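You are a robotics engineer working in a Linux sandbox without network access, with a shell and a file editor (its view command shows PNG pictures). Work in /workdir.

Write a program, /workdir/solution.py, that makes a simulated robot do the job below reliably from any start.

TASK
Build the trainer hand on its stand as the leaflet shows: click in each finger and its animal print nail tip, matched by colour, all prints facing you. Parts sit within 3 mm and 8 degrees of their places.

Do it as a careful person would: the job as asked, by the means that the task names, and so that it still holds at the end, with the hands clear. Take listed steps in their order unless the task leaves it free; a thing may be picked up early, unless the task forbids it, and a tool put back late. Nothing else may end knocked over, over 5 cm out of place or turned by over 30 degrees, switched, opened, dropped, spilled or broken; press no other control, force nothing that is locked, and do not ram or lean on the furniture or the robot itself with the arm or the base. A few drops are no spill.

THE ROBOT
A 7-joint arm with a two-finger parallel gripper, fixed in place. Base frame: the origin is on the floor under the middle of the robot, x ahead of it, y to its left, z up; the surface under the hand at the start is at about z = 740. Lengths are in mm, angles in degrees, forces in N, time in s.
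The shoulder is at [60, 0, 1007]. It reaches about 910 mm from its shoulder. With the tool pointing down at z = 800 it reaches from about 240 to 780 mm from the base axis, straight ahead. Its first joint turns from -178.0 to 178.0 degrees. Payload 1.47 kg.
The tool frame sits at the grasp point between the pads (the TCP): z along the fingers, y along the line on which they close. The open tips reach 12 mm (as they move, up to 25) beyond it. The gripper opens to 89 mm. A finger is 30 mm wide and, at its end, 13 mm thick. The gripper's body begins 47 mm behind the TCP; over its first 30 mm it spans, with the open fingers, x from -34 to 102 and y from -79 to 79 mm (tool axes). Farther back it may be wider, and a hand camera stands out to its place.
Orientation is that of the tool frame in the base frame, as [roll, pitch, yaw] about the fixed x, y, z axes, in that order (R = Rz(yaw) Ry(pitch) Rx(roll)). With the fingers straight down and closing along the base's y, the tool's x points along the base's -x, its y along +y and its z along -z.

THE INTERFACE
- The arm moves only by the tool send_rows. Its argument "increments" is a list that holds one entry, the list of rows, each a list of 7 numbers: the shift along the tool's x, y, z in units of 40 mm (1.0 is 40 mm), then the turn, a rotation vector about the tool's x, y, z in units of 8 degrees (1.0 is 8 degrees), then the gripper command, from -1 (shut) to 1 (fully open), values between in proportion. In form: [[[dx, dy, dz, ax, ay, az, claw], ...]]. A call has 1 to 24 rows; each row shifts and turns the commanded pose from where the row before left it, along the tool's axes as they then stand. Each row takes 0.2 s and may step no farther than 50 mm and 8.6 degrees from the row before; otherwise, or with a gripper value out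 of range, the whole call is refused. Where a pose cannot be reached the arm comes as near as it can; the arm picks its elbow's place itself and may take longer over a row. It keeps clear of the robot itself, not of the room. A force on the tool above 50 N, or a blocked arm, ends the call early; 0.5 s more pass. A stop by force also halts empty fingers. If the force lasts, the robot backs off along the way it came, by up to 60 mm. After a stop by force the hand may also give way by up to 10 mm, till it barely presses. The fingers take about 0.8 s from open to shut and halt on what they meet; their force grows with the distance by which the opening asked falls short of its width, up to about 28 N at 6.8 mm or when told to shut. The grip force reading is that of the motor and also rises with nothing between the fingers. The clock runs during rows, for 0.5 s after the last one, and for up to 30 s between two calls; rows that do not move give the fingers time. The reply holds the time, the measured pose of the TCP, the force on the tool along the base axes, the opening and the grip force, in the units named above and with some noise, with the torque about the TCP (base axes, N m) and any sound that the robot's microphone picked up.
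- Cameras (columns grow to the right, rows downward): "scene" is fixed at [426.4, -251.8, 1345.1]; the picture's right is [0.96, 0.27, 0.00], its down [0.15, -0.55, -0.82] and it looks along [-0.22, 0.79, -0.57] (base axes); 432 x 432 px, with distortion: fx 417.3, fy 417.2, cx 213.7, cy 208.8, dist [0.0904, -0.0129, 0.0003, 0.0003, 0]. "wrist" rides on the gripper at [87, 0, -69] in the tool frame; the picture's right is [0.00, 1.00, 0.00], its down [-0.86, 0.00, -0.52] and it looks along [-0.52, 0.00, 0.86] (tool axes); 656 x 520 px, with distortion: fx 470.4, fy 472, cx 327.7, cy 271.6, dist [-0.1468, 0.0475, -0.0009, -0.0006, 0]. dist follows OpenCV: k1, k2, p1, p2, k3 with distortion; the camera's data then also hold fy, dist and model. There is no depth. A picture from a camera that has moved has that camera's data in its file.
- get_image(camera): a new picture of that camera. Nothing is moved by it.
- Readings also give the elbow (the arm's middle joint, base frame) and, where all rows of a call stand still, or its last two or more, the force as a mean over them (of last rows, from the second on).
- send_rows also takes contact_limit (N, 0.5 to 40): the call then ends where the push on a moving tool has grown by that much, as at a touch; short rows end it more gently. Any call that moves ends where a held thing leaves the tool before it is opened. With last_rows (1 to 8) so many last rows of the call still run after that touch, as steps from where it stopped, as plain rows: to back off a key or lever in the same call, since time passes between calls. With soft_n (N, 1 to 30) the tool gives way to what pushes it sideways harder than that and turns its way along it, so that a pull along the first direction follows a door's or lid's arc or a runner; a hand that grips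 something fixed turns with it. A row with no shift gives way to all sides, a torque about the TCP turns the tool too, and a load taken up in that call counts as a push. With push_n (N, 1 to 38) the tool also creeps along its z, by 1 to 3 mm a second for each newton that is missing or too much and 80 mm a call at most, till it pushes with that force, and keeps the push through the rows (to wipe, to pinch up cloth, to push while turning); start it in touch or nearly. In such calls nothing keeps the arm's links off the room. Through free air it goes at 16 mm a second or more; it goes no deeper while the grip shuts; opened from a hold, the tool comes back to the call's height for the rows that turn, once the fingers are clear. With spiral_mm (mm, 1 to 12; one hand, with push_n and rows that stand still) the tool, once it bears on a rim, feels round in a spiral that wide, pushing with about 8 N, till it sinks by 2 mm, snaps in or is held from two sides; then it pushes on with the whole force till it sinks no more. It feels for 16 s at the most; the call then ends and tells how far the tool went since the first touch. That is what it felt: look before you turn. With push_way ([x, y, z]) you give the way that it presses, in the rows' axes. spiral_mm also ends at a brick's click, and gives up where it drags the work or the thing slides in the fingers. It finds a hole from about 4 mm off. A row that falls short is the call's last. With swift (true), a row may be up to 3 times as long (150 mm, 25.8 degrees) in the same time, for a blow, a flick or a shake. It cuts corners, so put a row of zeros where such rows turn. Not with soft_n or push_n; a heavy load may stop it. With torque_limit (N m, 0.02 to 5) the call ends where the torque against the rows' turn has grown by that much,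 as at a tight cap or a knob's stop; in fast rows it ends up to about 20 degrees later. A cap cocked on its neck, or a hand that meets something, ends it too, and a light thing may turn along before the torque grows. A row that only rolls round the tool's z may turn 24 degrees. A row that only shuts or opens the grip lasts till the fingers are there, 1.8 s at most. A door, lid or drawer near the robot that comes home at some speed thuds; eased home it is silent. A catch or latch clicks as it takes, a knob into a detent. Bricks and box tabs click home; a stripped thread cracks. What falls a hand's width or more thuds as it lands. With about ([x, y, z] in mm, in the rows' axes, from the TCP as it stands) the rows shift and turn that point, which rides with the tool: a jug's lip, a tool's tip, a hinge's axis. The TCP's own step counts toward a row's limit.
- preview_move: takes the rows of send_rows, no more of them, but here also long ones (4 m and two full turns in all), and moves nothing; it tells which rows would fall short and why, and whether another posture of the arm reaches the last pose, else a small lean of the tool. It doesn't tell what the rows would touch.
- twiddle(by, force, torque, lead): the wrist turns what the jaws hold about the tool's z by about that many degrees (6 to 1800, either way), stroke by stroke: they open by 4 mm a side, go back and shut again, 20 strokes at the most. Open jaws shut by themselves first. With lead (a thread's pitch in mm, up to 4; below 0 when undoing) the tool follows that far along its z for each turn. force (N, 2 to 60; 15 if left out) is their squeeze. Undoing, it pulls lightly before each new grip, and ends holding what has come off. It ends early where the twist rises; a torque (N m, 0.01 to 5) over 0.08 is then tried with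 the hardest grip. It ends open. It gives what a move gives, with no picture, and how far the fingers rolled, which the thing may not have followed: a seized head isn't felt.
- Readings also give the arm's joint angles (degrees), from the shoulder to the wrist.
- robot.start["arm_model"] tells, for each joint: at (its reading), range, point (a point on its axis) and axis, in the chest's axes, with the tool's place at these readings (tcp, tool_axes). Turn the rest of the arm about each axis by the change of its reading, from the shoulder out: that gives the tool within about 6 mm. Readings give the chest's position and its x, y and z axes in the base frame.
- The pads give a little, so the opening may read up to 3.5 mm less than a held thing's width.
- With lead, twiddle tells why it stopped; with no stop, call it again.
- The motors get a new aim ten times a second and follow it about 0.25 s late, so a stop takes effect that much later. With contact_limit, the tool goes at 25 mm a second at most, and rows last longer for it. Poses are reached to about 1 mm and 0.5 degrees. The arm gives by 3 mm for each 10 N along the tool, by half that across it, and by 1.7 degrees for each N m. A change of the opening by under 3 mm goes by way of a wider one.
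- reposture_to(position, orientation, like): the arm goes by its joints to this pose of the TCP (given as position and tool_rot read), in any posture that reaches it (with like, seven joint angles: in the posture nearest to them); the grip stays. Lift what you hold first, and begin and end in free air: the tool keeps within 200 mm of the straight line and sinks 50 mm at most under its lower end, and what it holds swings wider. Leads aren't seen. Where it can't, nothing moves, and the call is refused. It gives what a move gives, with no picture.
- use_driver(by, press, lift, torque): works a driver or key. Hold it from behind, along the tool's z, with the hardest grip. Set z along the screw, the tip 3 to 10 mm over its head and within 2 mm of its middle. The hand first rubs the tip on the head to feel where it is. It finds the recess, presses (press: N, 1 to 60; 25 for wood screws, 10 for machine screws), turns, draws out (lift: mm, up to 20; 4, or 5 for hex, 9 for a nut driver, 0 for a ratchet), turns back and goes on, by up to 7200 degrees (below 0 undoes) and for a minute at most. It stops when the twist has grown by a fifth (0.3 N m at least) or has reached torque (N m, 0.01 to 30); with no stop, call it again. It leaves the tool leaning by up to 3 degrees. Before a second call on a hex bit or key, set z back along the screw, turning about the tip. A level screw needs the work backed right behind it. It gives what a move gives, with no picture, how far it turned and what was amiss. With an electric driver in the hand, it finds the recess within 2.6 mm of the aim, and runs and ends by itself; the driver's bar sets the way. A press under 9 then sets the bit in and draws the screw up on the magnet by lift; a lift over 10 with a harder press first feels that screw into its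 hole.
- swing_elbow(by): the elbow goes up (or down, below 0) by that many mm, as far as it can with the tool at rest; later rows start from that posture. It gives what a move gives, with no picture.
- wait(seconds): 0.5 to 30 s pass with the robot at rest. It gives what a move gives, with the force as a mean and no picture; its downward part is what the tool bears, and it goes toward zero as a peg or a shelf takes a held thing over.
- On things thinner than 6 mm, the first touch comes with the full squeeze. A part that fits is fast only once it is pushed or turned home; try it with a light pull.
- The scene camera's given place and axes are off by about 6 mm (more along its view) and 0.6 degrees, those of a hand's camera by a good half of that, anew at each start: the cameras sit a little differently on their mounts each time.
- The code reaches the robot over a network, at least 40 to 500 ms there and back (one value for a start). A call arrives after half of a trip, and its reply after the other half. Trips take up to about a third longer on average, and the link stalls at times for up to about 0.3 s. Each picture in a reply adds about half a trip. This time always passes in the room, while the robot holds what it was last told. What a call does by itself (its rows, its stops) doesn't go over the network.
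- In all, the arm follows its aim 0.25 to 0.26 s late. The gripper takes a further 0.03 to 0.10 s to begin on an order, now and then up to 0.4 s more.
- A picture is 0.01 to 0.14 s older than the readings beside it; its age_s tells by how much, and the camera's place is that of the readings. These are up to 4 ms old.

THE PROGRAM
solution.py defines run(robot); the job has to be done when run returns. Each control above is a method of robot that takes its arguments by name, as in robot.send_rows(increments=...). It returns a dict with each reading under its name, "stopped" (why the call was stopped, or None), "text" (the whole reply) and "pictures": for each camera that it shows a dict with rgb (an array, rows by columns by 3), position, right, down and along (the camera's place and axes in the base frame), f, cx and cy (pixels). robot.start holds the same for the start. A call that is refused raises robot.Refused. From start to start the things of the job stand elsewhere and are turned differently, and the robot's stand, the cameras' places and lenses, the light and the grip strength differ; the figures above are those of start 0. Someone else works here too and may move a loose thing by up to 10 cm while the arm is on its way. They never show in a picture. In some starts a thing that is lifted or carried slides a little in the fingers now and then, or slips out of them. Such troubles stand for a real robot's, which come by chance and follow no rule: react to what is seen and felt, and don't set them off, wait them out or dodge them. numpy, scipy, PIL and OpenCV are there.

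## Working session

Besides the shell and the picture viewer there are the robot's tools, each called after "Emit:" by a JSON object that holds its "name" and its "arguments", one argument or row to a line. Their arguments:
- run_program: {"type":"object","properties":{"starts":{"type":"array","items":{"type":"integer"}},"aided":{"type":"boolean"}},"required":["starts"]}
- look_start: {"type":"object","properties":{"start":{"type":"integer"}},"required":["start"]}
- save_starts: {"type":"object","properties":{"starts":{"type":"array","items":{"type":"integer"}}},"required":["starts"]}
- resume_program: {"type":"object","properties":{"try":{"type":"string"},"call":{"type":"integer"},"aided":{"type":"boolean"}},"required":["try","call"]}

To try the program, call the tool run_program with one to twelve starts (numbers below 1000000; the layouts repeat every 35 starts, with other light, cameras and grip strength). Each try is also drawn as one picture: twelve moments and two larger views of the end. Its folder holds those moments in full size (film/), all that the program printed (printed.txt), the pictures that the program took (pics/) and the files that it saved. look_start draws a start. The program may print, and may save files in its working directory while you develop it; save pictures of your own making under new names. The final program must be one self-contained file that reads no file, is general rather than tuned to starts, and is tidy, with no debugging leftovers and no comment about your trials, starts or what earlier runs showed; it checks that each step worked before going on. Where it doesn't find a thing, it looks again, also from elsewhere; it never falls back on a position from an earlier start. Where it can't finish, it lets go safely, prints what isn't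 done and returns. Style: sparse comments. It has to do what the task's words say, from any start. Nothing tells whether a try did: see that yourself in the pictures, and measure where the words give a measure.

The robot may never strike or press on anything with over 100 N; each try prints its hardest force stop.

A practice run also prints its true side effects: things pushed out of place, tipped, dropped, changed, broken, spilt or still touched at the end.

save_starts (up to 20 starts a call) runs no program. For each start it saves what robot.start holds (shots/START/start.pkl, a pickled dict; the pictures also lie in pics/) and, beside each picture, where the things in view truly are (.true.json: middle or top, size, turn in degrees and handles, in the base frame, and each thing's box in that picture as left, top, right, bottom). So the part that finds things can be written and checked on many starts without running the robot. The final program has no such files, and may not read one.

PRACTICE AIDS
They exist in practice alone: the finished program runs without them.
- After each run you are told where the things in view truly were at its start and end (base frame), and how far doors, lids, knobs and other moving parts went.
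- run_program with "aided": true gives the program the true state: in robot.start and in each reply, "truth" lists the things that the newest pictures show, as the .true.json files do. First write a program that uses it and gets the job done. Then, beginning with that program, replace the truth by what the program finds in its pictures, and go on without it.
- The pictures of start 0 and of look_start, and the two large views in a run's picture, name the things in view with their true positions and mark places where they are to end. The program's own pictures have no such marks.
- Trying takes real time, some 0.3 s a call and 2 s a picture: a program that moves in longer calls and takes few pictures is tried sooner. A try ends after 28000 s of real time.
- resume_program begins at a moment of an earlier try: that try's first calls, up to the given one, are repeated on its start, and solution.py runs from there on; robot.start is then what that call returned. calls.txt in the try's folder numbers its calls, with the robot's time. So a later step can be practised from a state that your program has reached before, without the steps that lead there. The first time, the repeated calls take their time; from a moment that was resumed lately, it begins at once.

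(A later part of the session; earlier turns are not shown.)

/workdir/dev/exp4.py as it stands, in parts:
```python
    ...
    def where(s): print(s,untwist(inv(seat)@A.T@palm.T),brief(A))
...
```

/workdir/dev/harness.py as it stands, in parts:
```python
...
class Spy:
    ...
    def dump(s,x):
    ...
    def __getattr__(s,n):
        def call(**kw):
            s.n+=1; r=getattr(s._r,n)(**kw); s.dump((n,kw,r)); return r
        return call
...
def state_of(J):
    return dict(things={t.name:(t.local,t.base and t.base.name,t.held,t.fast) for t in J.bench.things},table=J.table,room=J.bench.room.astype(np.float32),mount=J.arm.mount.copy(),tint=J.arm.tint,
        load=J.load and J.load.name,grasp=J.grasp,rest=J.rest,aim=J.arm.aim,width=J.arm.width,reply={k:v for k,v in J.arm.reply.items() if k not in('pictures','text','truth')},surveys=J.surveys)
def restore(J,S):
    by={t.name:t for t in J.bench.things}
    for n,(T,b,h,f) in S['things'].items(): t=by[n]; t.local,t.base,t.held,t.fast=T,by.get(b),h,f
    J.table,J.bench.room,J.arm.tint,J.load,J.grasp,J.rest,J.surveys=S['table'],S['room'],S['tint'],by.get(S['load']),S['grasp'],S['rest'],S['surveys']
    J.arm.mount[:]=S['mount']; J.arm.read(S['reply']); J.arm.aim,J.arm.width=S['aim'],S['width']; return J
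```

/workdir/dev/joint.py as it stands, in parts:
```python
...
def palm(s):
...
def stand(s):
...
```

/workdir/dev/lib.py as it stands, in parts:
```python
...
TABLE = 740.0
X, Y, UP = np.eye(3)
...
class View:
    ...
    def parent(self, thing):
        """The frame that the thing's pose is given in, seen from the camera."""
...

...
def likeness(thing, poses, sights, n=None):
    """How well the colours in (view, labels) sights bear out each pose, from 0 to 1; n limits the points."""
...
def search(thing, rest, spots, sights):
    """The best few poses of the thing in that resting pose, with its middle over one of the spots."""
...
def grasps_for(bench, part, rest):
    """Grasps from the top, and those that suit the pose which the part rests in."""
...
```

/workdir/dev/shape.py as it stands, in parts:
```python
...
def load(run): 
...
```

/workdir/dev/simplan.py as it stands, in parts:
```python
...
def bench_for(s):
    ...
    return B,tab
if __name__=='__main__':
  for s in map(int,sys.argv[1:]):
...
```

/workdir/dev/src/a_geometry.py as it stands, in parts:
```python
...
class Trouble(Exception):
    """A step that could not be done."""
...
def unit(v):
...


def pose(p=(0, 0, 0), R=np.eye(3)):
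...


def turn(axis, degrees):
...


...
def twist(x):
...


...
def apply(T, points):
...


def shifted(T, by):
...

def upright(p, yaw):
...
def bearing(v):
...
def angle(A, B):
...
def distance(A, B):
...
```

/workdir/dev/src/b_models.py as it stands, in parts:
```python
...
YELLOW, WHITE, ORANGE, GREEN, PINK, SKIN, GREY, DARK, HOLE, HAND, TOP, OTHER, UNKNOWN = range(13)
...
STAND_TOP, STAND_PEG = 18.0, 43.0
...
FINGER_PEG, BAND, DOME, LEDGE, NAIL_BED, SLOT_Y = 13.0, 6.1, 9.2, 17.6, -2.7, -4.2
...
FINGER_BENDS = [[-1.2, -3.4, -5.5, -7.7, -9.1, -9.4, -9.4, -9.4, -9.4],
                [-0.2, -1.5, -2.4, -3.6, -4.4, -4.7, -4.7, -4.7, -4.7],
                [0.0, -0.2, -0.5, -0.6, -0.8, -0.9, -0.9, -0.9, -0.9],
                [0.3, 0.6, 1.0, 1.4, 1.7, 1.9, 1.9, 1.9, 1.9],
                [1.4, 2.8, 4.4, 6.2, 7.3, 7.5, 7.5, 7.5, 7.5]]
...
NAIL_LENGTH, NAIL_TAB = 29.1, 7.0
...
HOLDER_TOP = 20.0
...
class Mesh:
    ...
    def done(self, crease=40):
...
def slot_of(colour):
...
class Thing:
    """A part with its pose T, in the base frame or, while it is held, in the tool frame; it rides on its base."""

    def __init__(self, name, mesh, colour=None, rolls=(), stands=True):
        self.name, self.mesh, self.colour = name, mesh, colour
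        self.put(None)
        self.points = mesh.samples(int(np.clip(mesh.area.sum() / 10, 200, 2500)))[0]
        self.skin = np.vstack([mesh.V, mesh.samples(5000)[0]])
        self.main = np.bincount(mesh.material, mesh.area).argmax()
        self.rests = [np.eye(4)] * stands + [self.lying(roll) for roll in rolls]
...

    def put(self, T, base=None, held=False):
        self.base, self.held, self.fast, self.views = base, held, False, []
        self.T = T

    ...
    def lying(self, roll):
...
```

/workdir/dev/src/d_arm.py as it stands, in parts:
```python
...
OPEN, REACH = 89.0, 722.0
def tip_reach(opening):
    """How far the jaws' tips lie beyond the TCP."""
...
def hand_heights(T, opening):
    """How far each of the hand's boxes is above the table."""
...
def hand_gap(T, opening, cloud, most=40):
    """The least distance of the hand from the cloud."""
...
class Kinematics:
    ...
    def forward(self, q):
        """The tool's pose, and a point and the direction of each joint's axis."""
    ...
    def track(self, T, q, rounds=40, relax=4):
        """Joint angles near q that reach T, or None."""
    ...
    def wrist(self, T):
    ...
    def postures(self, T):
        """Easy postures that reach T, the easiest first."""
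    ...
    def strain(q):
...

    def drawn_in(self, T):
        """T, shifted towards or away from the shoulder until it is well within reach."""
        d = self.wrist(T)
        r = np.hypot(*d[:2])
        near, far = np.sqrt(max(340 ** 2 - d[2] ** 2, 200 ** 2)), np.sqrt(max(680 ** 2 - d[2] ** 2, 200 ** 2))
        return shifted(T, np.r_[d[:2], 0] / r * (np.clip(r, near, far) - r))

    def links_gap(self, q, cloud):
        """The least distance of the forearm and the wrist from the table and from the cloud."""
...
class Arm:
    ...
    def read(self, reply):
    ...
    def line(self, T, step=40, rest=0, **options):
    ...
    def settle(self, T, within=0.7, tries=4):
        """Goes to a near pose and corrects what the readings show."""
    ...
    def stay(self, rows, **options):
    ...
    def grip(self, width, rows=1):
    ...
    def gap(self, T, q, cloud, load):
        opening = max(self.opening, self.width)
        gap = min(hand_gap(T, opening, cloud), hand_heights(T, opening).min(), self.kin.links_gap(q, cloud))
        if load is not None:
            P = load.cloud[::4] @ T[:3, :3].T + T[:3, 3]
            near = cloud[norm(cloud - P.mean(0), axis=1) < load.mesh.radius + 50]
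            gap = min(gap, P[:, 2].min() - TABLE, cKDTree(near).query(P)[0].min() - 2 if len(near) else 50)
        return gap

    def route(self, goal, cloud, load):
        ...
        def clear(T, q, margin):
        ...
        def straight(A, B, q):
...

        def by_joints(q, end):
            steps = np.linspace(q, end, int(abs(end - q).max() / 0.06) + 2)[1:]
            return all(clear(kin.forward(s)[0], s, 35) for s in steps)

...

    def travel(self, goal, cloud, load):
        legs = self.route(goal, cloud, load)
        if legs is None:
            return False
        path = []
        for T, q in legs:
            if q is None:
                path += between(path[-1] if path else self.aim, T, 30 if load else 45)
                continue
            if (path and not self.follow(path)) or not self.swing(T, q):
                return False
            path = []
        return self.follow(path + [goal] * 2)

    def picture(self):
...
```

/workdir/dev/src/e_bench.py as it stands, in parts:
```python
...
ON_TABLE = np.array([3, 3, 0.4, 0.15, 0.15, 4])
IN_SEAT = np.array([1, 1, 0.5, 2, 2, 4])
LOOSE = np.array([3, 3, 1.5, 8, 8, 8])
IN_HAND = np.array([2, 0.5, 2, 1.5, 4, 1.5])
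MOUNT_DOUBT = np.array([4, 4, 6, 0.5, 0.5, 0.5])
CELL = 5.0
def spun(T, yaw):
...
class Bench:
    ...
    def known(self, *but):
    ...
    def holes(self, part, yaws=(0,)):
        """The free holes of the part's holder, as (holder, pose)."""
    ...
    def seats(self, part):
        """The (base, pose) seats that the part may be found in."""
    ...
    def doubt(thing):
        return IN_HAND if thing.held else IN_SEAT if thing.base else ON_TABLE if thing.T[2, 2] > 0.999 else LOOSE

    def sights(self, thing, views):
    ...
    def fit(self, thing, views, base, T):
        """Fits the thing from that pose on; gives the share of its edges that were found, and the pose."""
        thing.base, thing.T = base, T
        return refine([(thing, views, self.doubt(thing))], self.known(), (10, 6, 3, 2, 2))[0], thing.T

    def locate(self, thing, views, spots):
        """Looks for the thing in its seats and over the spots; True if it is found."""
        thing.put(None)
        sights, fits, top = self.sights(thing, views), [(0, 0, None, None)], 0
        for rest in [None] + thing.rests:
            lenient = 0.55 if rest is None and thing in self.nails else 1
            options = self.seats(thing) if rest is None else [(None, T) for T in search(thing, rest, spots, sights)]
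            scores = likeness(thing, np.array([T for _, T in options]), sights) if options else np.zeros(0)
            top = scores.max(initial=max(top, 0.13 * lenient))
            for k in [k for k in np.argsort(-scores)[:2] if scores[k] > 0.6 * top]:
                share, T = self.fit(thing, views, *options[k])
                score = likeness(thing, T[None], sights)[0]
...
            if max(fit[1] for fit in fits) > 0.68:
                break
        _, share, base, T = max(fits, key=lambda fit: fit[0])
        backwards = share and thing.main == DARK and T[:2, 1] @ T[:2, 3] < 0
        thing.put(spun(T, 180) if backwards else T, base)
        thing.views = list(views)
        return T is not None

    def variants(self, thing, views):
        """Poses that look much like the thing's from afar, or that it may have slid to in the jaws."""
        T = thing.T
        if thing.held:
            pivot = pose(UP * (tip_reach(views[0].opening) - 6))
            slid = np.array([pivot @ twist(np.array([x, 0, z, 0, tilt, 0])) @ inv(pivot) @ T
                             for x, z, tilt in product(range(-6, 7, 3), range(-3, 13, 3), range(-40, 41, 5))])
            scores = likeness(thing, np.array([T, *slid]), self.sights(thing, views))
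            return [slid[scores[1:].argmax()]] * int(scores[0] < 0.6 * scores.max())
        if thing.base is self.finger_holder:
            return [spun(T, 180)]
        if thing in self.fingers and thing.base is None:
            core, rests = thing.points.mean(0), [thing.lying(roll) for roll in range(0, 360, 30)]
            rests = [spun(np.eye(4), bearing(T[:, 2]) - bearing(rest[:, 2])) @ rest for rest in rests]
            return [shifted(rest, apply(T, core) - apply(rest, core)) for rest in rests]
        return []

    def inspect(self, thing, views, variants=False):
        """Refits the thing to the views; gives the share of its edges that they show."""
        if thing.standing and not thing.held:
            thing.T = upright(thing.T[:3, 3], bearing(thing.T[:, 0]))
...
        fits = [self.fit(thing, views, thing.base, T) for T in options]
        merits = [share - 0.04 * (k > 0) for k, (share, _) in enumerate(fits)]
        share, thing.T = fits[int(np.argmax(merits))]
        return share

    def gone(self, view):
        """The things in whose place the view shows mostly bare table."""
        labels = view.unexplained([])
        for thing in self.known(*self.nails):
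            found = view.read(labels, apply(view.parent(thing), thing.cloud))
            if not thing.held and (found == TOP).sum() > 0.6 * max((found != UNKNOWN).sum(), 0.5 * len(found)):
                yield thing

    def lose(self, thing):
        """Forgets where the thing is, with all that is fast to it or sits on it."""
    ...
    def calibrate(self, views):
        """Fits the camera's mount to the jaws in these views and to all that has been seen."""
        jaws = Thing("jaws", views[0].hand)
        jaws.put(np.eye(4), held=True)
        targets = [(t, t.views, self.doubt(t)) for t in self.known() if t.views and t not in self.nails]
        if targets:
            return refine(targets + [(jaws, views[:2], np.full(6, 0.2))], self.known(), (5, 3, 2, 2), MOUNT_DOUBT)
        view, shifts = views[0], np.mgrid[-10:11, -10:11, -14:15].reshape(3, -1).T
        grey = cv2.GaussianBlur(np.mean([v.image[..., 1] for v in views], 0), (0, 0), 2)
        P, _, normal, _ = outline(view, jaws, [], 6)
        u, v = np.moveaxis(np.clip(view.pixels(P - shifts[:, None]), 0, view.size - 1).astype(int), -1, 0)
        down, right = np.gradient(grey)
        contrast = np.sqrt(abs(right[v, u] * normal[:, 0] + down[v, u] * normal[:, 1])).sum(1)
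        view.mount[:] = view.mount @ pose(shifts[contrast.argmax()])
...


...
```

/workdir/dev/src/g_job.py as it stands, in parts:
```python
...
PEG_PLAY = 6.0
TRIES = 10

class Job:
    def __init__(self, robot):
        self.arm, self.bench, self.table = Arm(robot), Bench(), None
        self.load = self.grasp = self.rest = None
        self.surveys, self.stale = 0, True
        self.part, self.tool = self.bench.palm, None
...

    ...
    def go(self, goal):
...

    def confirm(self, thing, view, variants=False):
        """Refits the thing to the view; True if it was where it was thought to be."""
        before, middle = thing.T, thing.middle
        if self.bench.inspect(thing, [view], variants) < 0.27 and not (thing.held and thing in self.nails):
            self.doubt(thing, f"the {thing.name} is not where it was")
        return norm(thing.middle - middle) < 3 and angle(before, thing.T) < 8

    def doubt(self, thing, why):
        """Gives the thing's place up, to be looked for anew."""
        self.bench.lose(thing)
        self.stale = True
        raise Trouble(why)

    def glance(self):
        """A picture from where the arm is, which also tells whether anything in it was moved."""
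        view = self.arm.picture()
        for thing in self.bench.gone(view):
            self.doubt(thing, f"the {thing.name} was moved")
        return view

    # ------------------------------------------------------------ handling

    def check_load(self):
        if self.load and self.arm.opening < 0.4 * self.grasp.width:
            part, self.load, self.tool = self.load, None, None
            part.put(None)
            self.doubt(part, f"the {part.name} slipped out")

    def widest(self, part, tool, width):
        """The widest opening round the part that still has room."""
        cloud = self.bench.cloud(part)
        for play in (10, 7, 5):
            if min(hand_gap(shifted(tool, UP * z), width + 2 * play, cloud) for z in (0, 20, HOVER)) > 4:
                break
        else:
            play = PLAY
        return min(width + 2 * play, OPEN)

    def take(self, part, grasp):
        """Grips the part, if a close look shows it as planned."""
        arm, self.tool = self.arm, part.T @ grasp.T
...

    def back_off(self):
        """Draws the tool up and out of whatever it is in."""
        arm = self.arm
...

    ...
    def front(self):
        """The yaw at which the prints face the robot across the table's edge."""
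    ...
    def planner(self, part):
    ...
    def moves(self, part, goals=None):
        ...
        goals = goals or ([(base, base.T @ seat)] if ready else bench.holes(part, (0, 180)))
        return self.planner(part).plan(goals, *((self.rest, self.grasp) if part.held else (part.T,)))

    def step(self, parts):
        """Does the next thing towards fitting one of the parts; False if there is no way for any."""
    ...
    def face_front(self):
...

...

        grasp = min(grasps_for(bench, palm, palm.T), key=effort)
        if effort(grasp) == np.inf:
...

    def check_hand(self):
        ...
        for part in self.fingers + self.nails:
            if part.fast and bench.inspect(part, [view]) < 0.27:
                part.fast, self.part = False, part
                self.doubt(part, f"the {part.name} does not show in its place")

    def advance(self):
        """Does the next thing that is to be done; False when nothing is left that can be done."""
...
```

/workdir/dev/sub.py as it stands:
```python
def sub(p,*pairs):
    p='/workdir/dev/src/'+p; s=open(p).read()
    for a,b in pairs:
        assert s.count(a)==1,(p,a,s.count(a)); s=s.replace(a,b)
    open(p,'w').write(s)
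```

```bash
cd /workdir/dev; cat > src/f_plan.py <<'E'
# ---------------------------------------------------------------- grasps

HOVER, PLAY, REGRASP = 45.0, 3.5, 5.0


class Grasp:
    """The tool's pose T in the part's frame, and the part's width there.

    A square grasp lines the part up with the pads; for a touch grasp the jaws come down on what it lies on.
    """

    def __init__(self, T, width, cost):
        self.T, self.width, self.cost = T, width, cost
        self.square = self.touch = False


def grasp_at(part, point, closing, up, tilt, x, depth, cost, align=0):
    """The tool leans by tilt about the closing line; the point lies at x across the jaws, depth behind their tips.

    With align, the closing line turns about up to where the part is narrowest between the pads.
    """
    closing = unit(closing)
    across = unit(np.cross(up, closing))
    R = np.stack([across, closing, np.cross(across, closing)], 1) @ turn(Y, tilt)
    P = part.skin - point
    P = P[(abs(P @ R[:, 0] + x) < 15) & (abs(P @ R[:, 2] - depth + 20) < 20)]
    swings = np.radians(np.arange(-12, 13, 2) if align else [0])[:, None]
    lines = closing * np.cos(swings) + across * np.sin(swings)
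    y = lines @ P.T
    k = np.argmin(np.ptp(y, axis=1) + 1.5 * abs(swings[:, 0]))
    if swings[k]:
        return grasp_at(part, point, lines[k], up, tilt, x, depth, cost, align - 1)
    width = np.ptp(y[k])
    return Grasp(pose(point + R @ [-x, y[k].min() + width / 2, depth - tip_reach(width)], R), width, cost)


def low_grasps(part, rest, point, closing, tilts, cost, offsets=(0,), align=3):
    """Grasps on a lying part, with the jaws' lowest corner just above what it lies on."""
    up, floor, found = rest[2, :3], max(apply(rest, part.mesh.V)[:, 2].min(), TABLE), []
    height = apply(rest, point)[2] - floor
    above = 1.8 * (height > 4)
    below = min(height - above, 12)
    for side, tilt, offset in product((1, -1), tilts, offsets):
        sin, cos = abs(np.sin(np.radians(tilt))), np.cos(np.radians(tilt))
        x = -np.sign(tilt) * max(15 - below / (2 * sin + 1e-6), 0)
        depth = (below - (15 - abs(x)) * sin) / cos
        grasp = grasp_at(part, point, side * closing, up, tilt, x + offset, depth, cost + abs(offset) / 10, align)
        rise = max(floor + above - TABLE - hand_heights(rest @ grasp.T, grasp.width)[:2].min(), 0)
        grasp.T, grasp.cost, grasp.touch = shifted(grasp.T, up * rise), grasp.cost + 0.5 * rise, not above
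        found += [grasp] * int(rise < 0.6 * below and grasp.width < OPEN - 2)
    return found


def top_grasps(bench, part):
    """Grasps that suit the part when it stands."""
    if part is bench.palm:
        point, options = UP * 104, [(tilt, 0, 11) for tilt in (0, 15, -15, 30, -30)]
    elif part in bench.nails:
        point, options = UP * (NAIL_LENGTH - 4), list(product((0, 12, -12), (0, 5, -5), [5]))
    else:
        point = slot_of(part.colour) * [1, 0, 1] + 6 * UP
        options = list(product([0], (0, 5, -5, 9, -9), (3.5, 1))) + list(product((15, -15), (0, 5, -5), [1]))
    found = [grasp_at(part, point, closing, UP, tilt, x, depth, abs(tilt) / 15 + abs(x) / 20 + (depth < 2) / 2)
             for closing in (Y, -Y) for tilt, x, depth in options]
    for grasp in found:
        grasp.square = True
    if part in bench.fingers:
        found += [grasp_at(part, point - 6 * UP, closing, UP, tilt, x, 11, 2 + abs(tilt) / 30 + abs(x) / 15)
                  for closing, tilt, x in product((X, -X, Y, -Y), (0, 15, -15, 30, -30), (0, 6, -6))]
    return found


def lying_grasps(bench, part, rest):
    """Grasps that suit the pose which the part lies in."""
    up = rest[2, :3]
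    level = unit(np.cross(up, UP))
    if part is bench.palm:
        return [grasp for z, cost in ((14, 0), (112, 1))
                for grasp in low_grasps(part, rest, UP * z, level, (0, 20, -20, 30, -30, 40, -40, 50, 58), cost, align=0)]
    if part in bench.nails:
        return [grasp for z, tilts, cost in ((19.5, (44, 48, 51, 54, 57), 0), (11, (0, 15, -15, 30), 0.3))
                for grasp in low_grasps(part, rest, UP * z, level, tilts, cost, align=0)]
    tip = slot_of(part.colour) * [1, 0, 1]
    found = low_grasps(part, rest, tip + 2 * UP, level, (32, 38, 44, 50, 54, 58, 61, 64), 0)
    for point in (tip, np.array([FINGER_BENDS[part.colour][2], 0, tip[2] / 3]), UP * BAND / 2):
        found += low_grasps(part, rest, point, level, (0, 12, -12, 24, -24) + (36, 48) * (point is not tip), 0.3)
    for z in (BAND / 2, -7):
        found += low_grasps(part, rest, UP * z, level, (0, 10, -10), 1, (10, -10))
    dome = tip + UP * (LEDGE - DOME)
    span = dome + UP * FINGER_PEG
    middle = dome + unit(span) * DOME / 2 - span / 2
    span -= up * (span @ up)
    found += low_grasps(part, rest, middle, span, (15, -15, 22, -22, 30, 38, 46), 3, align=0)
    return found + low_grasps(part, rest, middle, span, (0, 8, -8), 3, (0, 5, -5), align=0)


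class Planner:
    """Finds the grasp and the place for a part's next move: home, or to where it can be gripped anew."""

    def __init__(self, bench, table, kin, part, failed):
        self.bench, self.table, self.kin, self.part, self.failed = bench, table, kin, part, failed
        self.cloud = bench.cloud(part)

    def effort(self, T, grasp, least=0.9):
        """How awkward it is to hold the part at T by this grasp; infinite if that can't be done."""
        tool, opening = T @ grasp.T, min(grasp.width + 2 * PLAY, OPEN)
        above = shifted(tool, UP * HOVER)
        if max(norm(self.kin.wrist(tool)), norm(self.kin.wrist(above))) > REACH or tool[2, 2] > -0.2:
            return np.inf
        heights, touch = hand_heights(tool, grasp.width), grasp.touch and T[2, 2] < 0.9
        if heights[:2].min() < least - 2 * touch or heights[2:].min() < least + 3.5:
            return np.inf
        near, gap = self.cloud[norm(self.cloud - tool[:3, 3], axis=1) < 260], 8
        near = near[near[:, 2] > TABLE + heights[:2].min() + 1.5] if touch else near
        for height in (0, 20, HOVER):
            gap = hand_gap(shifted(tool, UP * height), opening, near, gap)
            if gap < least:
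                return np.inf
        if min(hand_gap(shifted(tool, UP * height), grasp.width, near, 5) for height in (70, 100, 130)) < min(gap, 4):
            return np.inf
        own = apply(T, self.part.points)
        if min(hand_gap(shifted(tool, UP * height), opening, own) for height in (0, 10, 25, HOVER)) < 0.4:
            return np.inf
        failures = sum(distance(tool, T) < 20 and angle(tool, T) < 16 for T in self.failed)
        for q in self.kin.postures(tool):
            if self.kin.links_gap(q, self.cloud) > 8 and self.kin.track(above, q, 12, 1) is not None:
                return 0.05 * (8 - gap) ** 2 + 4 * max(2 - gap, 0) + self.kin.strain(q) + failures ** 2
        return np.inf

    def clearings(self, rest):
        """Places on the bare table, well away from all else, for the part to rest as it did, or for the palm to stand."""
        table, part = self.table, self.part
        inland = cv2.distanceTransform(np.pad(table.bare, 1).astype(np.uint8), cv2.DIST_L2, 5)[1:-1, 1:-1] * CELL
        xy, inland = table.xy[table.bare], inland[table.bare] - part.mesh.radius
        room = cKDTree(self.cloud[:, :2]).query(xy)[0] - part.mesh.radius
        merit = np.minimum(room, 60) + 0.3 * np.minimum(inland, 80) - 1e3 * ((room < 15) | (inland < 20))
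        merit -= 0.2 * abs(norm(xy - self.kin.shoulder[:2], axis=1) - 490)
        merit -= sum(0.07 * norm(xy - T[:2, 3], axis=1) for T in (rest, self.bench.home(part)[0].T) if T is not None)
        rests = [] if rest[2, 2] > 0.9 else [min(part.rests, key=lambda T: norm(T[2, :3] - rest[2, :3]))]
        rests = [shifted(T, -apply(T, part.mesh.middle) * [1, 1, 0]) for T in rests + part.rests[:part is self.bench.palm]]
        poses = []
        for _ in range(4):
            if merit.max(initial=-1e3) > -500:
                spot = xy[merit.argmax()]
                merit[norm(xy - spot, axis=1) < 90] = -1e3
                poses += [upright([*spot, TABLE], yaw) @ T for T in rests for yaw in range(0, 360, 30)]
        return [(None, T) for T in poses]

    def plan(self, goals, rest, grasps=None):
        """The moves (grasp, base, pose) that bring the part to a goal; it lies at rest, or lay there and is held."""
        bench, part, held = self.bench, self.part, self.part.held
        grasps = grasps or [held] * bool(held) + top_grasps(bench, part) + (
            lying_grasps(bench, part, rest) if rest[2, 2] < 0.9 else [])
        places = [(part.base, rest)] + bench.holes(part, (0, 180)) + self.clearings(rest)
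        first_goal, places = len(places), places + goals
        cost = np.array([grasp.cost for grasp in grasps])
        way = np.array([distance(T, rest) + distance(T, goals[0][1]) for _, T in places]) / 400
        # efforts are guessed, and worked out only along the cheapest way
        efforts = np.where([[T[2, :3] @ g.T[:3, 2] < -0.2 for g in grasps] for _, T in places], 0.3, np.inf)
        sure = np.zeros(efforts.shape, bool)
        if held:
            efforts[0], sure[0] = np.r_[0, cost[1:] + np.inf], True
        while True:
            to_go = np.r_[np.full(first_goal, np.inf), np.zeros(len(goals))]
            for _ in range(5):
                onward = (efforts + (to_go + way)[:, None]).min(0) + cost
                to_go[:first_goal] = (efforts[:first_goal] + onward).min(1) + REGRASP
            if to_go[0] == np.inf:
                return []
            steps, place = [], 0
            while place < first_goal:
                g = (efforts[place] + onward).argmin()
                steps += [(place, g), ((efforts[:, g] + to_go + way).argmin(), g)]
                place = steps[-1][0]
            doubtful = [step for step in steps if not sure[step]]
            if not doubtful:
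                return [(grasps[g], *places[place]) for place, g in steps[1::2]]
            place, g = min(doubtful, key=lambda step: step[0] % first_goal)
            efforts[place, g] = self.effort(places[place][1], grasps[g], 0.1 if grasps[g] is held else 0.9)
            sure[place, g] = True


E
python3 - <<'E'
from sub import sub
s=open('/workdir/dev/src/d_arm.py').read()
a=s.index("        def by_joints(q, end):"); b=s.index("    def travel(")
s=s[:a]+'''        def by_joints(q, end, raised):
            stops = [q, *(np.maximum(s - np.radians(up) * np.eye(7)[1], kin.low) for s, up in zip((q, end), raised) if up), end]
            for a, b in zip(stops, stops[1:]):
                if not all(clear(kin.forward(s)[0], s, 35) for s in np.linspace(a, b, int(abs(b - a).max() / 0.06) + 2)[1:]):
                    return []
            return [s for a, b in zip(stops, stops[1:]) for s in kin.stages(a, b)]

        low = min(start[2, 3], goal[2, 3])
        for raised, lift in product(((0, 0), (0, 12), (12, 12), (0, 25), (25, 25)), (0, 30, 60, 100, 150, 200, 260, 320)):
            A, B = [kin.drawn_in(shifted(T, UP * (low + lift - T[2, 3]))) if low + lift > T[2, 3] + 1 else T
                    for T in (start, goal)]
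            q = straight(start, A, self.q)
            if q is None:
                continue
            before, after = [(A, None)] * (A is not start), [(goal, None)] * (B is not goal)
            if angle(A, B) < 50 and not any(raised):
                end = straight(A, B, q)
                end = None if end is None else straight(B, goal, end)
                if end is not None and kin.strain(end) < kin.strain(ends[0]) + 0.4:
                    return before + [(B, None)] + after
            for end in ends:
                above = kin.track(B, end)
                stops = above is not None and straight(B, goal, above) is not None and by_joints(q, above, raised)
                if stops:
                    return before + [(kin.forward(s)[0], s) for s in stops[:-1]] + [(B, above)] + after
        return None

'''+s[b:]
open('/workdir/dev/src/d_arm.py','w').write(s)
sub('d_arm.py',('''    def drawn_in(self, T):''','''    def stages(self, a, b):
        """Postures on the way from a to b, between which the tool strays little from a straight line."""
        P = np.array([self.forward(q)[0][:3, 3] for q in np.linspace(a, b, 9)])
        if norm(P - np.linspace(P[0], P[-1], 9), axis=1).max() < 130 and P[:, 2].min() > P[[0, -1], 2].min() - 30:
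            return [b]
        return self.stages(a, (a + b) / 2) + self.stages((a + b) / 2, b)

    def drawn_in(self, T):'''),
("opening = max(self.opening, self.width)","opening = self.opening if load else self.width"))
sub('b_models.py',("def put(self, T, base=None, held=False):\n","def put(self, T, base=None, held=None):\n"),
('''it rides on its base."""''','''it rides on its base."""'''))
sub('e_bench.py',("IN_HAND = np.array([2, 0.5, 2, 1.5, 4, 1.5])","IN_HAND = np.array([3, 1.5, 3, 4, 5, 4])\nSQUARE_IN_HAND = np.array([2, 0.3, 3, 0.4, 3, 0.4])"),
("IN_SEAT = np.array([1, 1, 0.5, 2, 2, 4])","IN_SEAT = np.array([1.5, 1.5, 0.8, 1.5, 1.5, 6])"),
('''        return IN_HAND if thing.held else IN_SEAT if thing.base else ON_TABLE if thing.T[2, 2] > 0.999 else LOOSE
''','''        if thing.held:
            return SQUARE_IN_HAND if thing.held.square else IN_HAND
        return IN_SEAT if thing.base else ON_TABLE if thing.T[2, 2] > 0.999 else LOOSE
'''),
("jaws.put(np.eye(4), held=True)","jaws.put(np.eye(4), held=True)"),
('''            pivot = pose(UP * (tip_reach(views[0].opening) - 6))
            slid = np.array([pivot @ twist(np.array([x, 0, z, 0, tilt, 0])) @ inv(pivot) @ T
                             for x, z, tilt in product(range(-6, 7, 3), range(-3, 13, 3), range(-40, 41, 5))])
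            scores = likeness(thing, np.array([T, *slid]), self.sights(thing, views))
            return [slid[scores[1:].argmax()]] * int(scores[0] < 0.6 * scores.max())
''','''            P = thing.cloud
            pivot = pose(P[np.argsort(norm(P - UP * (tip_reach(views[0].opening) - 8), axis=1))[:len(P) // 5]].mean(0))
            down, swing = -views[0].tool[2, :3] * [1, 0, 1], unit(np.cross(Y, T[:3, 2]))
            slides = [pose(down * by, turn(Y, tilt)) for by, tilt in product((0, 4, 8), (0, 10, -10, 22, -22))][1:]
            slides += [pose(R=turn(swing, by)) for by in (7, -7, 15, -15) if not thing.held.square]
            return [pivot @ slide @ inv(pivot) @ T for slide in slides]
'''),
('''        options = [thing.T] + (self.variants(thing, views) if variants else [])
        fits = [self.fit(thing, views, thing.base, T) for T in options]
''','''        options = self.variants(thing, views) if variants else []
        fits = [self.fit(thing, views, thing.base, thing.T)]
        fits += [self.fit(thing, views, thing.base, T) for T in options if not thing.held or fits[0][0] < 0.6]
'''),
('''        share, thing.T = fits[int(np.argmax(merits))]
        return share
''','''        best = fits[int(np.argmax(merits))][1]
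        share, thing.T = self.fit(thing, views, thing.base, best)
        return share
'''))
s=open('/workdir/dev/src/e_bench.py').read()
a=s.index("    def locate("); b=s.index("    def variants(")
s=s[:a]+'''    def resting_places(self, thing, spots):
        """Each way in which the thing may rest, with the spots where it may: on the table, on a low thing, or leaning."""
        yield from ((rest, spots) for rest in thing.rests)
        lows = [t for t in self.known() if t.main == DARK and thing.main != DARK and len(spots)]
        if lows:
            away = cKDTree(np.vstack([t.cloud[:, :2] for t in lows])).query(spots)[0]
            rests = [rest for rest in thing.rests if rest[2, 2] < 0.9][:2]
            yield from ((shifted(rest, UP * (STAND_TOP + HOLDER_TOP) / 2), spots[away < 5]) for rest in rests)
            for rest, pitch in product(rests, (1, -1, 2, -2)):
                T = pose(R=turn(X, pitch * 600 / (thing.mesh.radius + 5))) @ rest
                yield shifted(T, -UP * apply(T, thing.mesh.V)[:, 2].min()), spots[away < thing.mesh.radius]

    def locate(self, thing, views, spots):
        """Looks for the thing in its seats and over the spots; True if it is found."""
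        thing.put(None)
        sights, fits, top = self.sights(thing, views), [(0, 0, None, None)], 0
        for rest, spots in [(None, spots), *self.resting_places(thing, spots)]:
            lenient = 0.55 if rest is None and thing in self.nails else 1
            options = self.seats(thing) if rest is None else [(None, T) for T in search(thing, rest, spots, sights)]
            scores = likeness(thing, np.array([T for _, T in options]), sights) if options else np.zeros(0)
            top = scores.max(initial=max(top, 0.13 * lenient))
            for k in [k for k in np.argsort(-scores)[:2] if scores[k] > 0.6 * top]:
                share, T = self.fit(thing, views, *options[k])
                score = likeness(thing, T[None], sights)[0]
                fits += [(share + 0.15 * score, share, options[k][0], T)] * int(share > 0.45 * lenient and score > 0.15 * lenient)
            if max(fit[1] for fit in fits) > 0.68:
                break
        _, share, base, T = max(fits, key=lambda fit: fit[0])
        backwards = share and thing.main == DARK and T[:2, 1] @ T[:2, 3] < 0
        thing.put(spun(T, 180) if backwards else T, base)
        thing.views = list(views)
        return T is not None

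'''+s[b:]
s=s.replace('''        if thing in self.fingers and thing.base is None:
            core, rests = thing.points.mean(0), [thing.lying(roll) for roll in range(0, 360, 30)]
''','''        if thing in self.fingers + self.nails and thing.base is None:
            core, rests = thing.points.mean(0), [thing.lying(roll) for roll in range(0, 360, 30 if thing in self.fingers else 180)]
''')
open('/workdir/dev/src/e_bench.py','w').write(s)

s=open('/workdir/dev/src/g_job.py').read()
a=s.index("    def confirm("); b=s.index("    def back_off(")
s=s[:a]+'''    def confirm(self, thing, view, variants=False):
        """Refits the thing to the view; True if it was where it was thought to be."""
        before, middle = thing.T, thing.middle
        if self.bench.inspect(thing, [view], variants) < 0.27:
            self.give_up_on(thing, f"the {thing.name} is not where it was")
        return norm(thing.middle - middle) < 3 and angle(before, thing.T) < (8 if thing.standing else 20)

    def give_up_on(self, thing, why):
        """Forgets the thing's place, so that it is looked for anew."""
        self.bench.lose(thing)
        self.stale = True
        raise Trouble(why)

    def glance(self):
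        """A picture from where the arm is, which also tells whether anything in it was moved."""
        view = self.arm.picture()
        for thing in self.bench.gone(view):
            self.give_up_on(thing, f"the {thing.name} was moved")
        return view

    # ------------------------------------------------------------ handling

    def check_load(self):
        if self.load and self.arm.opening < 0.4 * self.load.held.width:
            part, self.load, self.tool = self.load, None, None
            part.put(None)
            self.give_up_on(part, f"the {part.name} slipped out")

    def widest(self, part, tool, grasp):
        """The widest opening round the part that still has room."""
        cloud = self.bench.cloud(part)
        for play in (10, 7, 5):
            if min(hand_gap(shifted(tool, UP * z), grasp.width + 2 * play, cloud) for z in (0, 20, HOVER)) > 4:
                break
        else:
            play = PLAY
        return min(grasp.width + 2 * min(play, 10 - 4 * grasp.touch), OPEN)

    def take(self, part, grasp):
        """Grips the part, if a close look shows it as planned."""
        arm, self.tool = self.arm, part.T @ grasp.T
        arm.width = opening = self.widest(part, self.tool, grasp)
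        self.go(shifted(self.tool, UP * HOVER))
        before, planned, self.tool = part.T, self.tool, None
        view, (home, seat) = self.glance(), self.bench.home(part)
        if part.base is home and part is not self.bench.palm:
            self.confirm(home, view)
            self.confirm(part, view)
            part.T = upright(part.T[:3, 3], bearing(home.T[:, 0]))
        elif not self.confirm(part, view, True):
            return False
        self.tool = tool = part.T @ grasp.T
        if not part.standing:
            tool[:3, :3] = turn(UP, bearing(part.T[:, 2]) - bearing(before[:, 2])) @ planned[:3, :3]
            tool[2, 3] = planned[2, 3]
        arm.settle(shifted(tool, UP * 30))
        if not arm.line(shifted(tool, UP * (1 + 4 * grasp.touch)), 5, contact_limit=3):
            self.give_up_on(part, f"the jaws met something on their way to the {part.name}")
        if grasp.touch:
            arm.settle(shifted(tool, UP * 4))
            arm.line(shifted(tool, -UP * 4), 0.7, contact_limit=1.5)
        else:
            arm.settle(tool)
        arm.grip(0, 2)
        if not grasp.width - 4 - 0.04 * grasp.width < arm.opening < grasp.width + 3 or arm.opening < 1:
            arm.grip(opening)
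            self.give_up_on(part, f"the jaws missed the {part.name}")
        centred = pose(Y * -(inv(arm.T) @ tool)[1, 3]) @ inv(arm.T) @ part.T
        self.load, self.rest, grasp.T = part, part.T, inv(centred)
        part.put(centred, held=grasp)
        return True

    def let_go(self, base):
        """Opens the jaws and draws them off upwards."""
        arm, part = self.arm, self.load
        opening = self.widest(part, arm.T, part.held)
        part.put(arm.T @ part.T, base)
        self.load = self.tool = None
        arm.grip(opening)
        arm.line(shifted(arm.aim, UP * HOVER), 10, 2)
        return arm.picture()

    def pick(self, part, grasp):
        """Lifts the part, or presses it home if it sits in its own seat already."""
        home, seat = self.bench.home(part)
        seated = part.base is home and part is not self.bench.palm and grasp.square
        if not self.take(part, grasp):
            return
        if seated:
            return self.set_down(home, seat, True)
        self.arm.line(shifted(self.arm.aim, UP * HOVER), 10)
        self.check_load()

    def depth(self, base):
        """How far the held part goes into the base."""
        return 0 if base is None else STAND_PEG - STAND_TOP if base is self.bench.stand else -self.load.mesh.V[:, 2].min()

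    def over(self, base, seat, height):
        """The tool's pose with the held part that high over a seat of the base, or of the table."""
        return shifted(base.T @ seat if base else seat, UP * height) @ inv(self.load.T)

    def place(self, base, T):
        """Brings the held part over its place, looks at both and sets it down."""
        arm, bench, part = self.arm, self.bench, self.load
        seat, depth = inv(base.T) @ T if base else T, self.depth(base)
        self.tool = self.over(base, seat, 0)
        self.go(self.over(base, seat, depth + 25))
        view, before = self.glance(), part.T
        edge_on = part in bench.nails and part.held.square
        if not edge_on and bench.inspect(part, [view], True) < 0.3:
            part.T = before
            if base:
                self.failed += [self.tool]
                raise Trouble(f"the {part.name} does not sit well in the jaws")
        part.held.T, planned, self.tool = inv(part.T), self.tool, None
        if base:
            self.confirm(base, view)
        if distance(planned, self.over(base, seat, 0)) > 6 or angle(planned, self.over(base, seat, 0)) > 6:
            return
        twisted = spun(seat, (0, 12, -12)[self.setbacks[part] % 3])
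        if base and part in bench.fingers and not part.held.square:
            seat = twisted if self.planner(part).effort(base.T @ twisted, part.held, 0.1) < np.inf else seat
        self.tool = self.over(base, seat, 0)
        if arm.line(self.over(base, seat, depth + 4), 5, contact_limit=3):
            arm.settle(self.over(base, seat, depth + 3), 0.5)
        self.set_down(base, seat, base is bench.home(part)[0] and part is not bench.palm)

    def press(self, force, rows=4, **options):
        self.arm.stay(rows, push_n=force, push_way=(-self.arm.aim[2, :3]).tolist(), **options)

    def holds(self):
        """Whether the held part resists a light pull."""
        start = self.arm.aim
        held_back = not self.arm.line(shifted(start, UP * 6), 2, contact_limit=1.6)
        self.arm.line(start, 2, 1)
        return held_back

    def set_down(self, base, seat, clicks):
        """Lowers the held part into the seat; it is pressed till it clicks only if the jaws hold it square."""
        arm, part, depth = self.arm, self.load, self.depth(base)
        loosely = clicks and not part.held.square and part in self.fingers
        end, arm.heard = 4.0 * loosely, ""

        def height():
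            return arm.T[2, 3] - self.over(base, seat, end)[2, 3]

        def snapped():
            return "snap" in arm.heard

        free = arm.force[2] < 2.5
        for below in (0,) if loosely else (2, 6):
            free = free and arm.line(self.over(base, seat, end - below), 3, contact_limit=3) and not snapped()
        self.check_load()
        if base and ((free and not loosely) or height() > depth + 10):
            self.give_up_on(base, f"the {base.name} was not met where it was seen")
        if base and height() > 2.5 and not snapped():
            self.press(1.5 if loosely else 8, 8, **{"spiral_mm": 3} if height() + end > depth - 2.5 else {})
        if clicks and not loosely and not snapped():
            self.press(14)
        if arm.force[2] > 2.5:
            self.press(1)
        self.check_load()
        fast = clicks and (snapped() or (not loosely and height() < 2.5 and self.holds()))
        if not fast and (height() > (3 if base else 12) or (clicks and not loosely)):
            self.stale |= part is self.bench.palm
            raise Trouble(f"the {part.name} did not go in")
        view = self.let_go(base)
        if base:
            part.T = base.T @ (self.bench.home(part)[1] if clicks else seat)
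        part.fast = fast
        if not (fast and part in self.nails):
            self.confirm(part, view)

'''+s[b:]
s=s.replace("self.load = self.grasp = self.rest = None","self.load = self.rest = None").replace("self.doubt(","self.give_up_on(")
s=s.replace("""        return self.planner(part).plan(goals, *((self.rest, self.grasp) if part.held else (part.T,)))
""","""        planner = self.planner(part)
        if part.base is base and part is not bench.palm:
            grasp = min((g for g in top_grasps(bench, part) if g.square), key=lambda g: g.cost + planner.effort(goals[0][1], g))
            return [(grasp, *goals[0])] * int(planner.effort(goals[0][1], grasp) < np.inf)
        return planner.plan(goals, self.rest if part.held else part.T) if goals else []
""").replace("min(grasps_for(bench, palm, palm.T), key=effort)","min(top_grasps(bench, palm), key=effort)").replace("TRIES = 10","TRIES = 12")
s=s.replace("""            if part.fast and bench.inspect(part, [view]) < 0.27:
""","""            if part.fast and not bench.shows(part, view):
""")
open('/workdir/dev/src/g_job.py','w').write(s)
sub('f_plan.py',("def plan(self, goals, rest, grasps=None):","def plan(self, goals, rest):"),
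('''        grasps = grasps or [held] * bool(held) + top_grasps(bench, part) + (
            lying_grasps(bench, part, rest) if rest[2, 2] < 0.9 else [])
''','''        grasps = [held] * bool(held) + top_grasps(bench, part) + (lying_grasps(bench, part, rest) if rest[2, 2] < 0.9 else [])
'''))
sub('e_bench.py',('''    def gone(self, view):''','''    def shows(self, thing, view):
        """Whether the view has the thing's colour where it should be."""
        P, N, material = thing.probes[0]
        T = view.parent(thing) @ thing.T
        facing = (unit(apply(T, P)) * (N @ T[:3, :3].T)).sum(1) < -0.3
        return np.mean(view.read(view.labels, apply(T, P[facing])) == material[facing]) > 0.25

    def gone(self, view):'''))
E
./build.sh
python3 - <<'E'
p='/workdir/dev/harness.py'; s=open(p).read()
s=s.replace("grasp=J.grasp,","").replace("J.load,J.grasp,J.rest,J.surveys=S['table'],S['room'],S['tint'],by.get(S['load']),S['grasp'],","J.load,J.rest,J.surveys=S['table'],S['room'],S['tint'],by.get(S['load']),")
s=s.replace("surveys=J.surveys)","surveys=J.surveys,failed=J.failed)").replace("    J.arm.mount[:]=S","    J.failed=S.get('failed',[]); J.stale=False; J.arm.mount[:]=S")
s=s.replace("""            s.n+=1; r=getattr(s._r,n)(**kw); s.dump((n,kw,r)); return r""","""            try: r=getattr(s._r,n)(**kw)
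            except s.Refused as e: print('REFUSED',n,str(e)[:150]); raise
            s.n+=1; s.dump((n,kw,r)); return r""")
open(p,'w').write(s)
E
sed -n '/^if __name__/,$p' simplan.py > /dev/null
python3 - <<'E'
p='/workdir/dev/simplan.py'; s=open(p).read()
s=s[:s.index("if __name__")]+'''class Rb: pass
def job_for(s):
    r=Rb(); r.start=pickle.load(open(f'/workdir/shots/{s}/start.pkl','rb')); J=Job(r); B,tab=bench_for(s)
    if B.palm.T is None: B.palm.put(upright([100,600,740],0))
    J.bench,J.table,J.stale,J.part=B,tab,False,B.palm; J.fingers=[B.fingers[c] for c in (0,1,4,3,2)]; J.nails=[B.nails[c] for c in (0,4,1,3,2)]
    J.out=[]
    def pick(p,g):
        J.e=g.cost+J.planner(p).effort(p.T,g)
        if p.base is B.home(p)[0] and g.square and p is not B.palm: p.fast=True; J.out.append('!%.0f'%J.e); return
        J.rest,J.load=p.T,p; p.put(inv(g.T),held=g)
    def place(b,T):
        p=J.load; g=p.held; J.load=None; e=J.e+J.planner(p).effort(T,g); p.put(T,b); home=b is B.home(p)[0]
        p.fast=home and p is not B.palm and (g.square or p in B.nails)
        if not(home and g.square and e<3): J.out.append('%s:%s%s%d/%.0f'%(p.name[:2],'.' if home else 'H' if b else 'S','E' if g.width>50 else '',round(np.degrees(np.arccos(-g.T[2,2]))),e))
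    def face(): B.stand.T=upright(B.stand.T[:3,3],J.front())
    def survey(): J.stale=False; J.out.append('?'); J.setbacks.update([p for p in J.setbacks]*TRIES)
    J.pick,J.place,J.face_front,J.survey,J.check_hand=pick,place,face,survey,lambda:0
    return J
def finish(J):
    for _ in range(80):
        if not J.advance(): break
    return ' '.join(J.out+['FAIL '+p.name for p in J.fingers+J.nails if not p.fast])
if __name__=='__main__':
  for s in map(int,sys.argv[1:]):
    t0=time.time(); print(s,finish(job_for(s)),'%.0fs'%(time.time()-t0),flush=True)
'''
open(p,'w').write(s)
E
time bash /tmp/sp.sh 2>&1 | cut -c1-200
```

```text
Still running in the background as job /tmp/bash_jobs.1000/4a7eb80e7b6c (pid 5021).
```

```bash
cat /tmp/bash_jobs.1000/4a7eb80e7b6c/rc 2>/dev/null; ps aux | grep -v grep | grep -E "python|sp.sh" ; cat /tmp/sp.sh; echo; cat /tmp/o1.txt | tail -50; echo ----; cat /tmp/o2.txt | tail -50
```

```text
agent     5030  0.0  0.1   5260  4180 ?        S    11:42   0:00 bash /tmp/sp.sh
agent     5032  0.0  0.0   5260  2136 ?        S    11:42   0:00 bash /tmp/sp.sh
(/tmp/py simplan.py $(seq 0 17) > /tmp/o1.txt 2>&1 & /tmp/py simplan.py $(seq 18 34) > /tmp/o2.txt 2>&1; wait); cat /tmp/o1.txt /tmp/o2.txt

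0 th:S73/0 th:.43/2 !0 in:S93/0 in:.43/0 !0 li:.48/0 !0 17s
1 th:S97/0 th:.47/2 !0 li:.50/1 !0 ? FAIL index finger FAIL zebra nail tip 40s
2 th:H71/8 in:S70/0 in:H32/1 li:S114/0 li:.29/1 !0 mi:.30/4 !1 39s
3 in:S70/0 in:.43/0 !0 li:S91/0 li:.43/0 !0 ? FAIL thumb FAIL leopard nail tip 33s
4 in:S105/0 in:H39/1 li:S74/1 li:S55/0 li:.29/1 !0 ? FAIL thumb FAIL leopard nail tip 27s
5 th:S97/0 th:.47/2 !0 ? FAIL little finger FAIL cheetah nail tip 11s
6 th:.15/8 ? FAIL index finger FAIL zebra nail tip 12s
7 in:.41/1 !0 ? FAIL thumb FAIL little finger FAIL leopard nail tip FAIL cheetah nail tip 53s
8 th:.36/2 !0 in:S125/1 in:.55/0 !0 li:S70/1 li:.61/0 !0 16s
9 th:.53/3 !0 in:S125/7 in:.55/0 !0 li:S93/0 li:.61/0 !0 21s
10 th:S76/1 th:.47/2 !0 in:S117/1 in:.55/0 !0 li:.61/0 !0 17s
11 th:S97/0 th:.39/2 !0 li:.42/1 !0 in:H69/1 51s
12 th:.67/3 !0 li:S127/1 li:.61/0 !0 ? FAIL index finger FAIL zebra nail tip 66s
13 th:S129/1 th:.47/2 !0 in:S69/0 in:.61/0 !0 li:SE93/4 li:.61/0 !0 19s
14 th:.43/3 !0 li:.43/1 !0 12s
15 in:SE92/4 in:H39/1 ? FAIL thumb FAIL little finger FAIL leopard nail tip FAIL cheetah nail tip 51s
16 li:H53/1 li:H30/6 ? FAIL thumb FAIL index finger FAIL leopard nail tip FAIL zebra nail tip 122s
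----
18 in:S117/1 in:H39/1 li:S70/1 li:.29/0 !0 th:S97/0 th:H33/1 37s
19 th:.47/1 !0 in:S125/0 in:.49/1 !0 li:SE94/3 li:.49/1 !0 18s
20 li:H53/3 ? FAIL thumb FAIL index finger FAIL leopard nail tip FAIL zebra nail tip 62s
21 th:S129/0 th:.39/2 !0 li:S70/1 li:.43/0 !0 in:SE92/3 in:H35/1 17s
22 th:S76/1 th:.47/2 !0 in:S105/0 in:.55/0 !0 li:.61/1 !0 11s
23 th:S118/1 th:.36/2 !0 in:SE94/3 in:.32/0 !0 li:S103/3 li:.35/0 !0 12s
24 li:S70/0 li:.43/0 !0 in:SE94/3 in:S125/1 in:H43/1 ? FAIL thumb FAIL leopard nail tip 52s
25 th:S129/1 th:.47/2 !0 in:SE94/3 in:.43/0 !0 li:S93/0 li:.49/0 !0 22s
26 th:.51/7 !0 in:.59/0 !0 li:.68/1 !0 12s
27 th:S129/1 th:.47/2 !0 in:S125/0 in:.43/0 !0 li:S93/0 li:.43/0 !0 21s
28 th:S108/1 th:.36/2 !0 in:S93/0 in:.32/1 !0 li:S93/0 li:.35/0 !0 34s
29 in:S93/0 in:H39/1 in:.30/4 !0 mi:.15/3 th:S97/0 th:H53/1 !1 ? FAIL little finger FAIL cheetah nail tip 57s
30 th:.61/2 !0 in:.69/1 !0 li:.78/1 !0 11s
31 th:.46/2 !0 li:.59/1 !0 ? le:.12/3 ch:.12/3 sn:.12/4 ti:.12/3 FAIL index finger FAIL zebra nail tip 28s
32 in:S126/1 in:.32/0 !0 li:S72/1 li:.35/1 !0 ? FAIL thumb FAIL leopard nail tip 45s
33 th:S129/0 th:.47/2 !0 in:.55/1 !0 li:.61/1 !0 19s
34 th:S66/1 th:.39/2 !0 in:SE94/3 in:.35/0 !0 18s
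```

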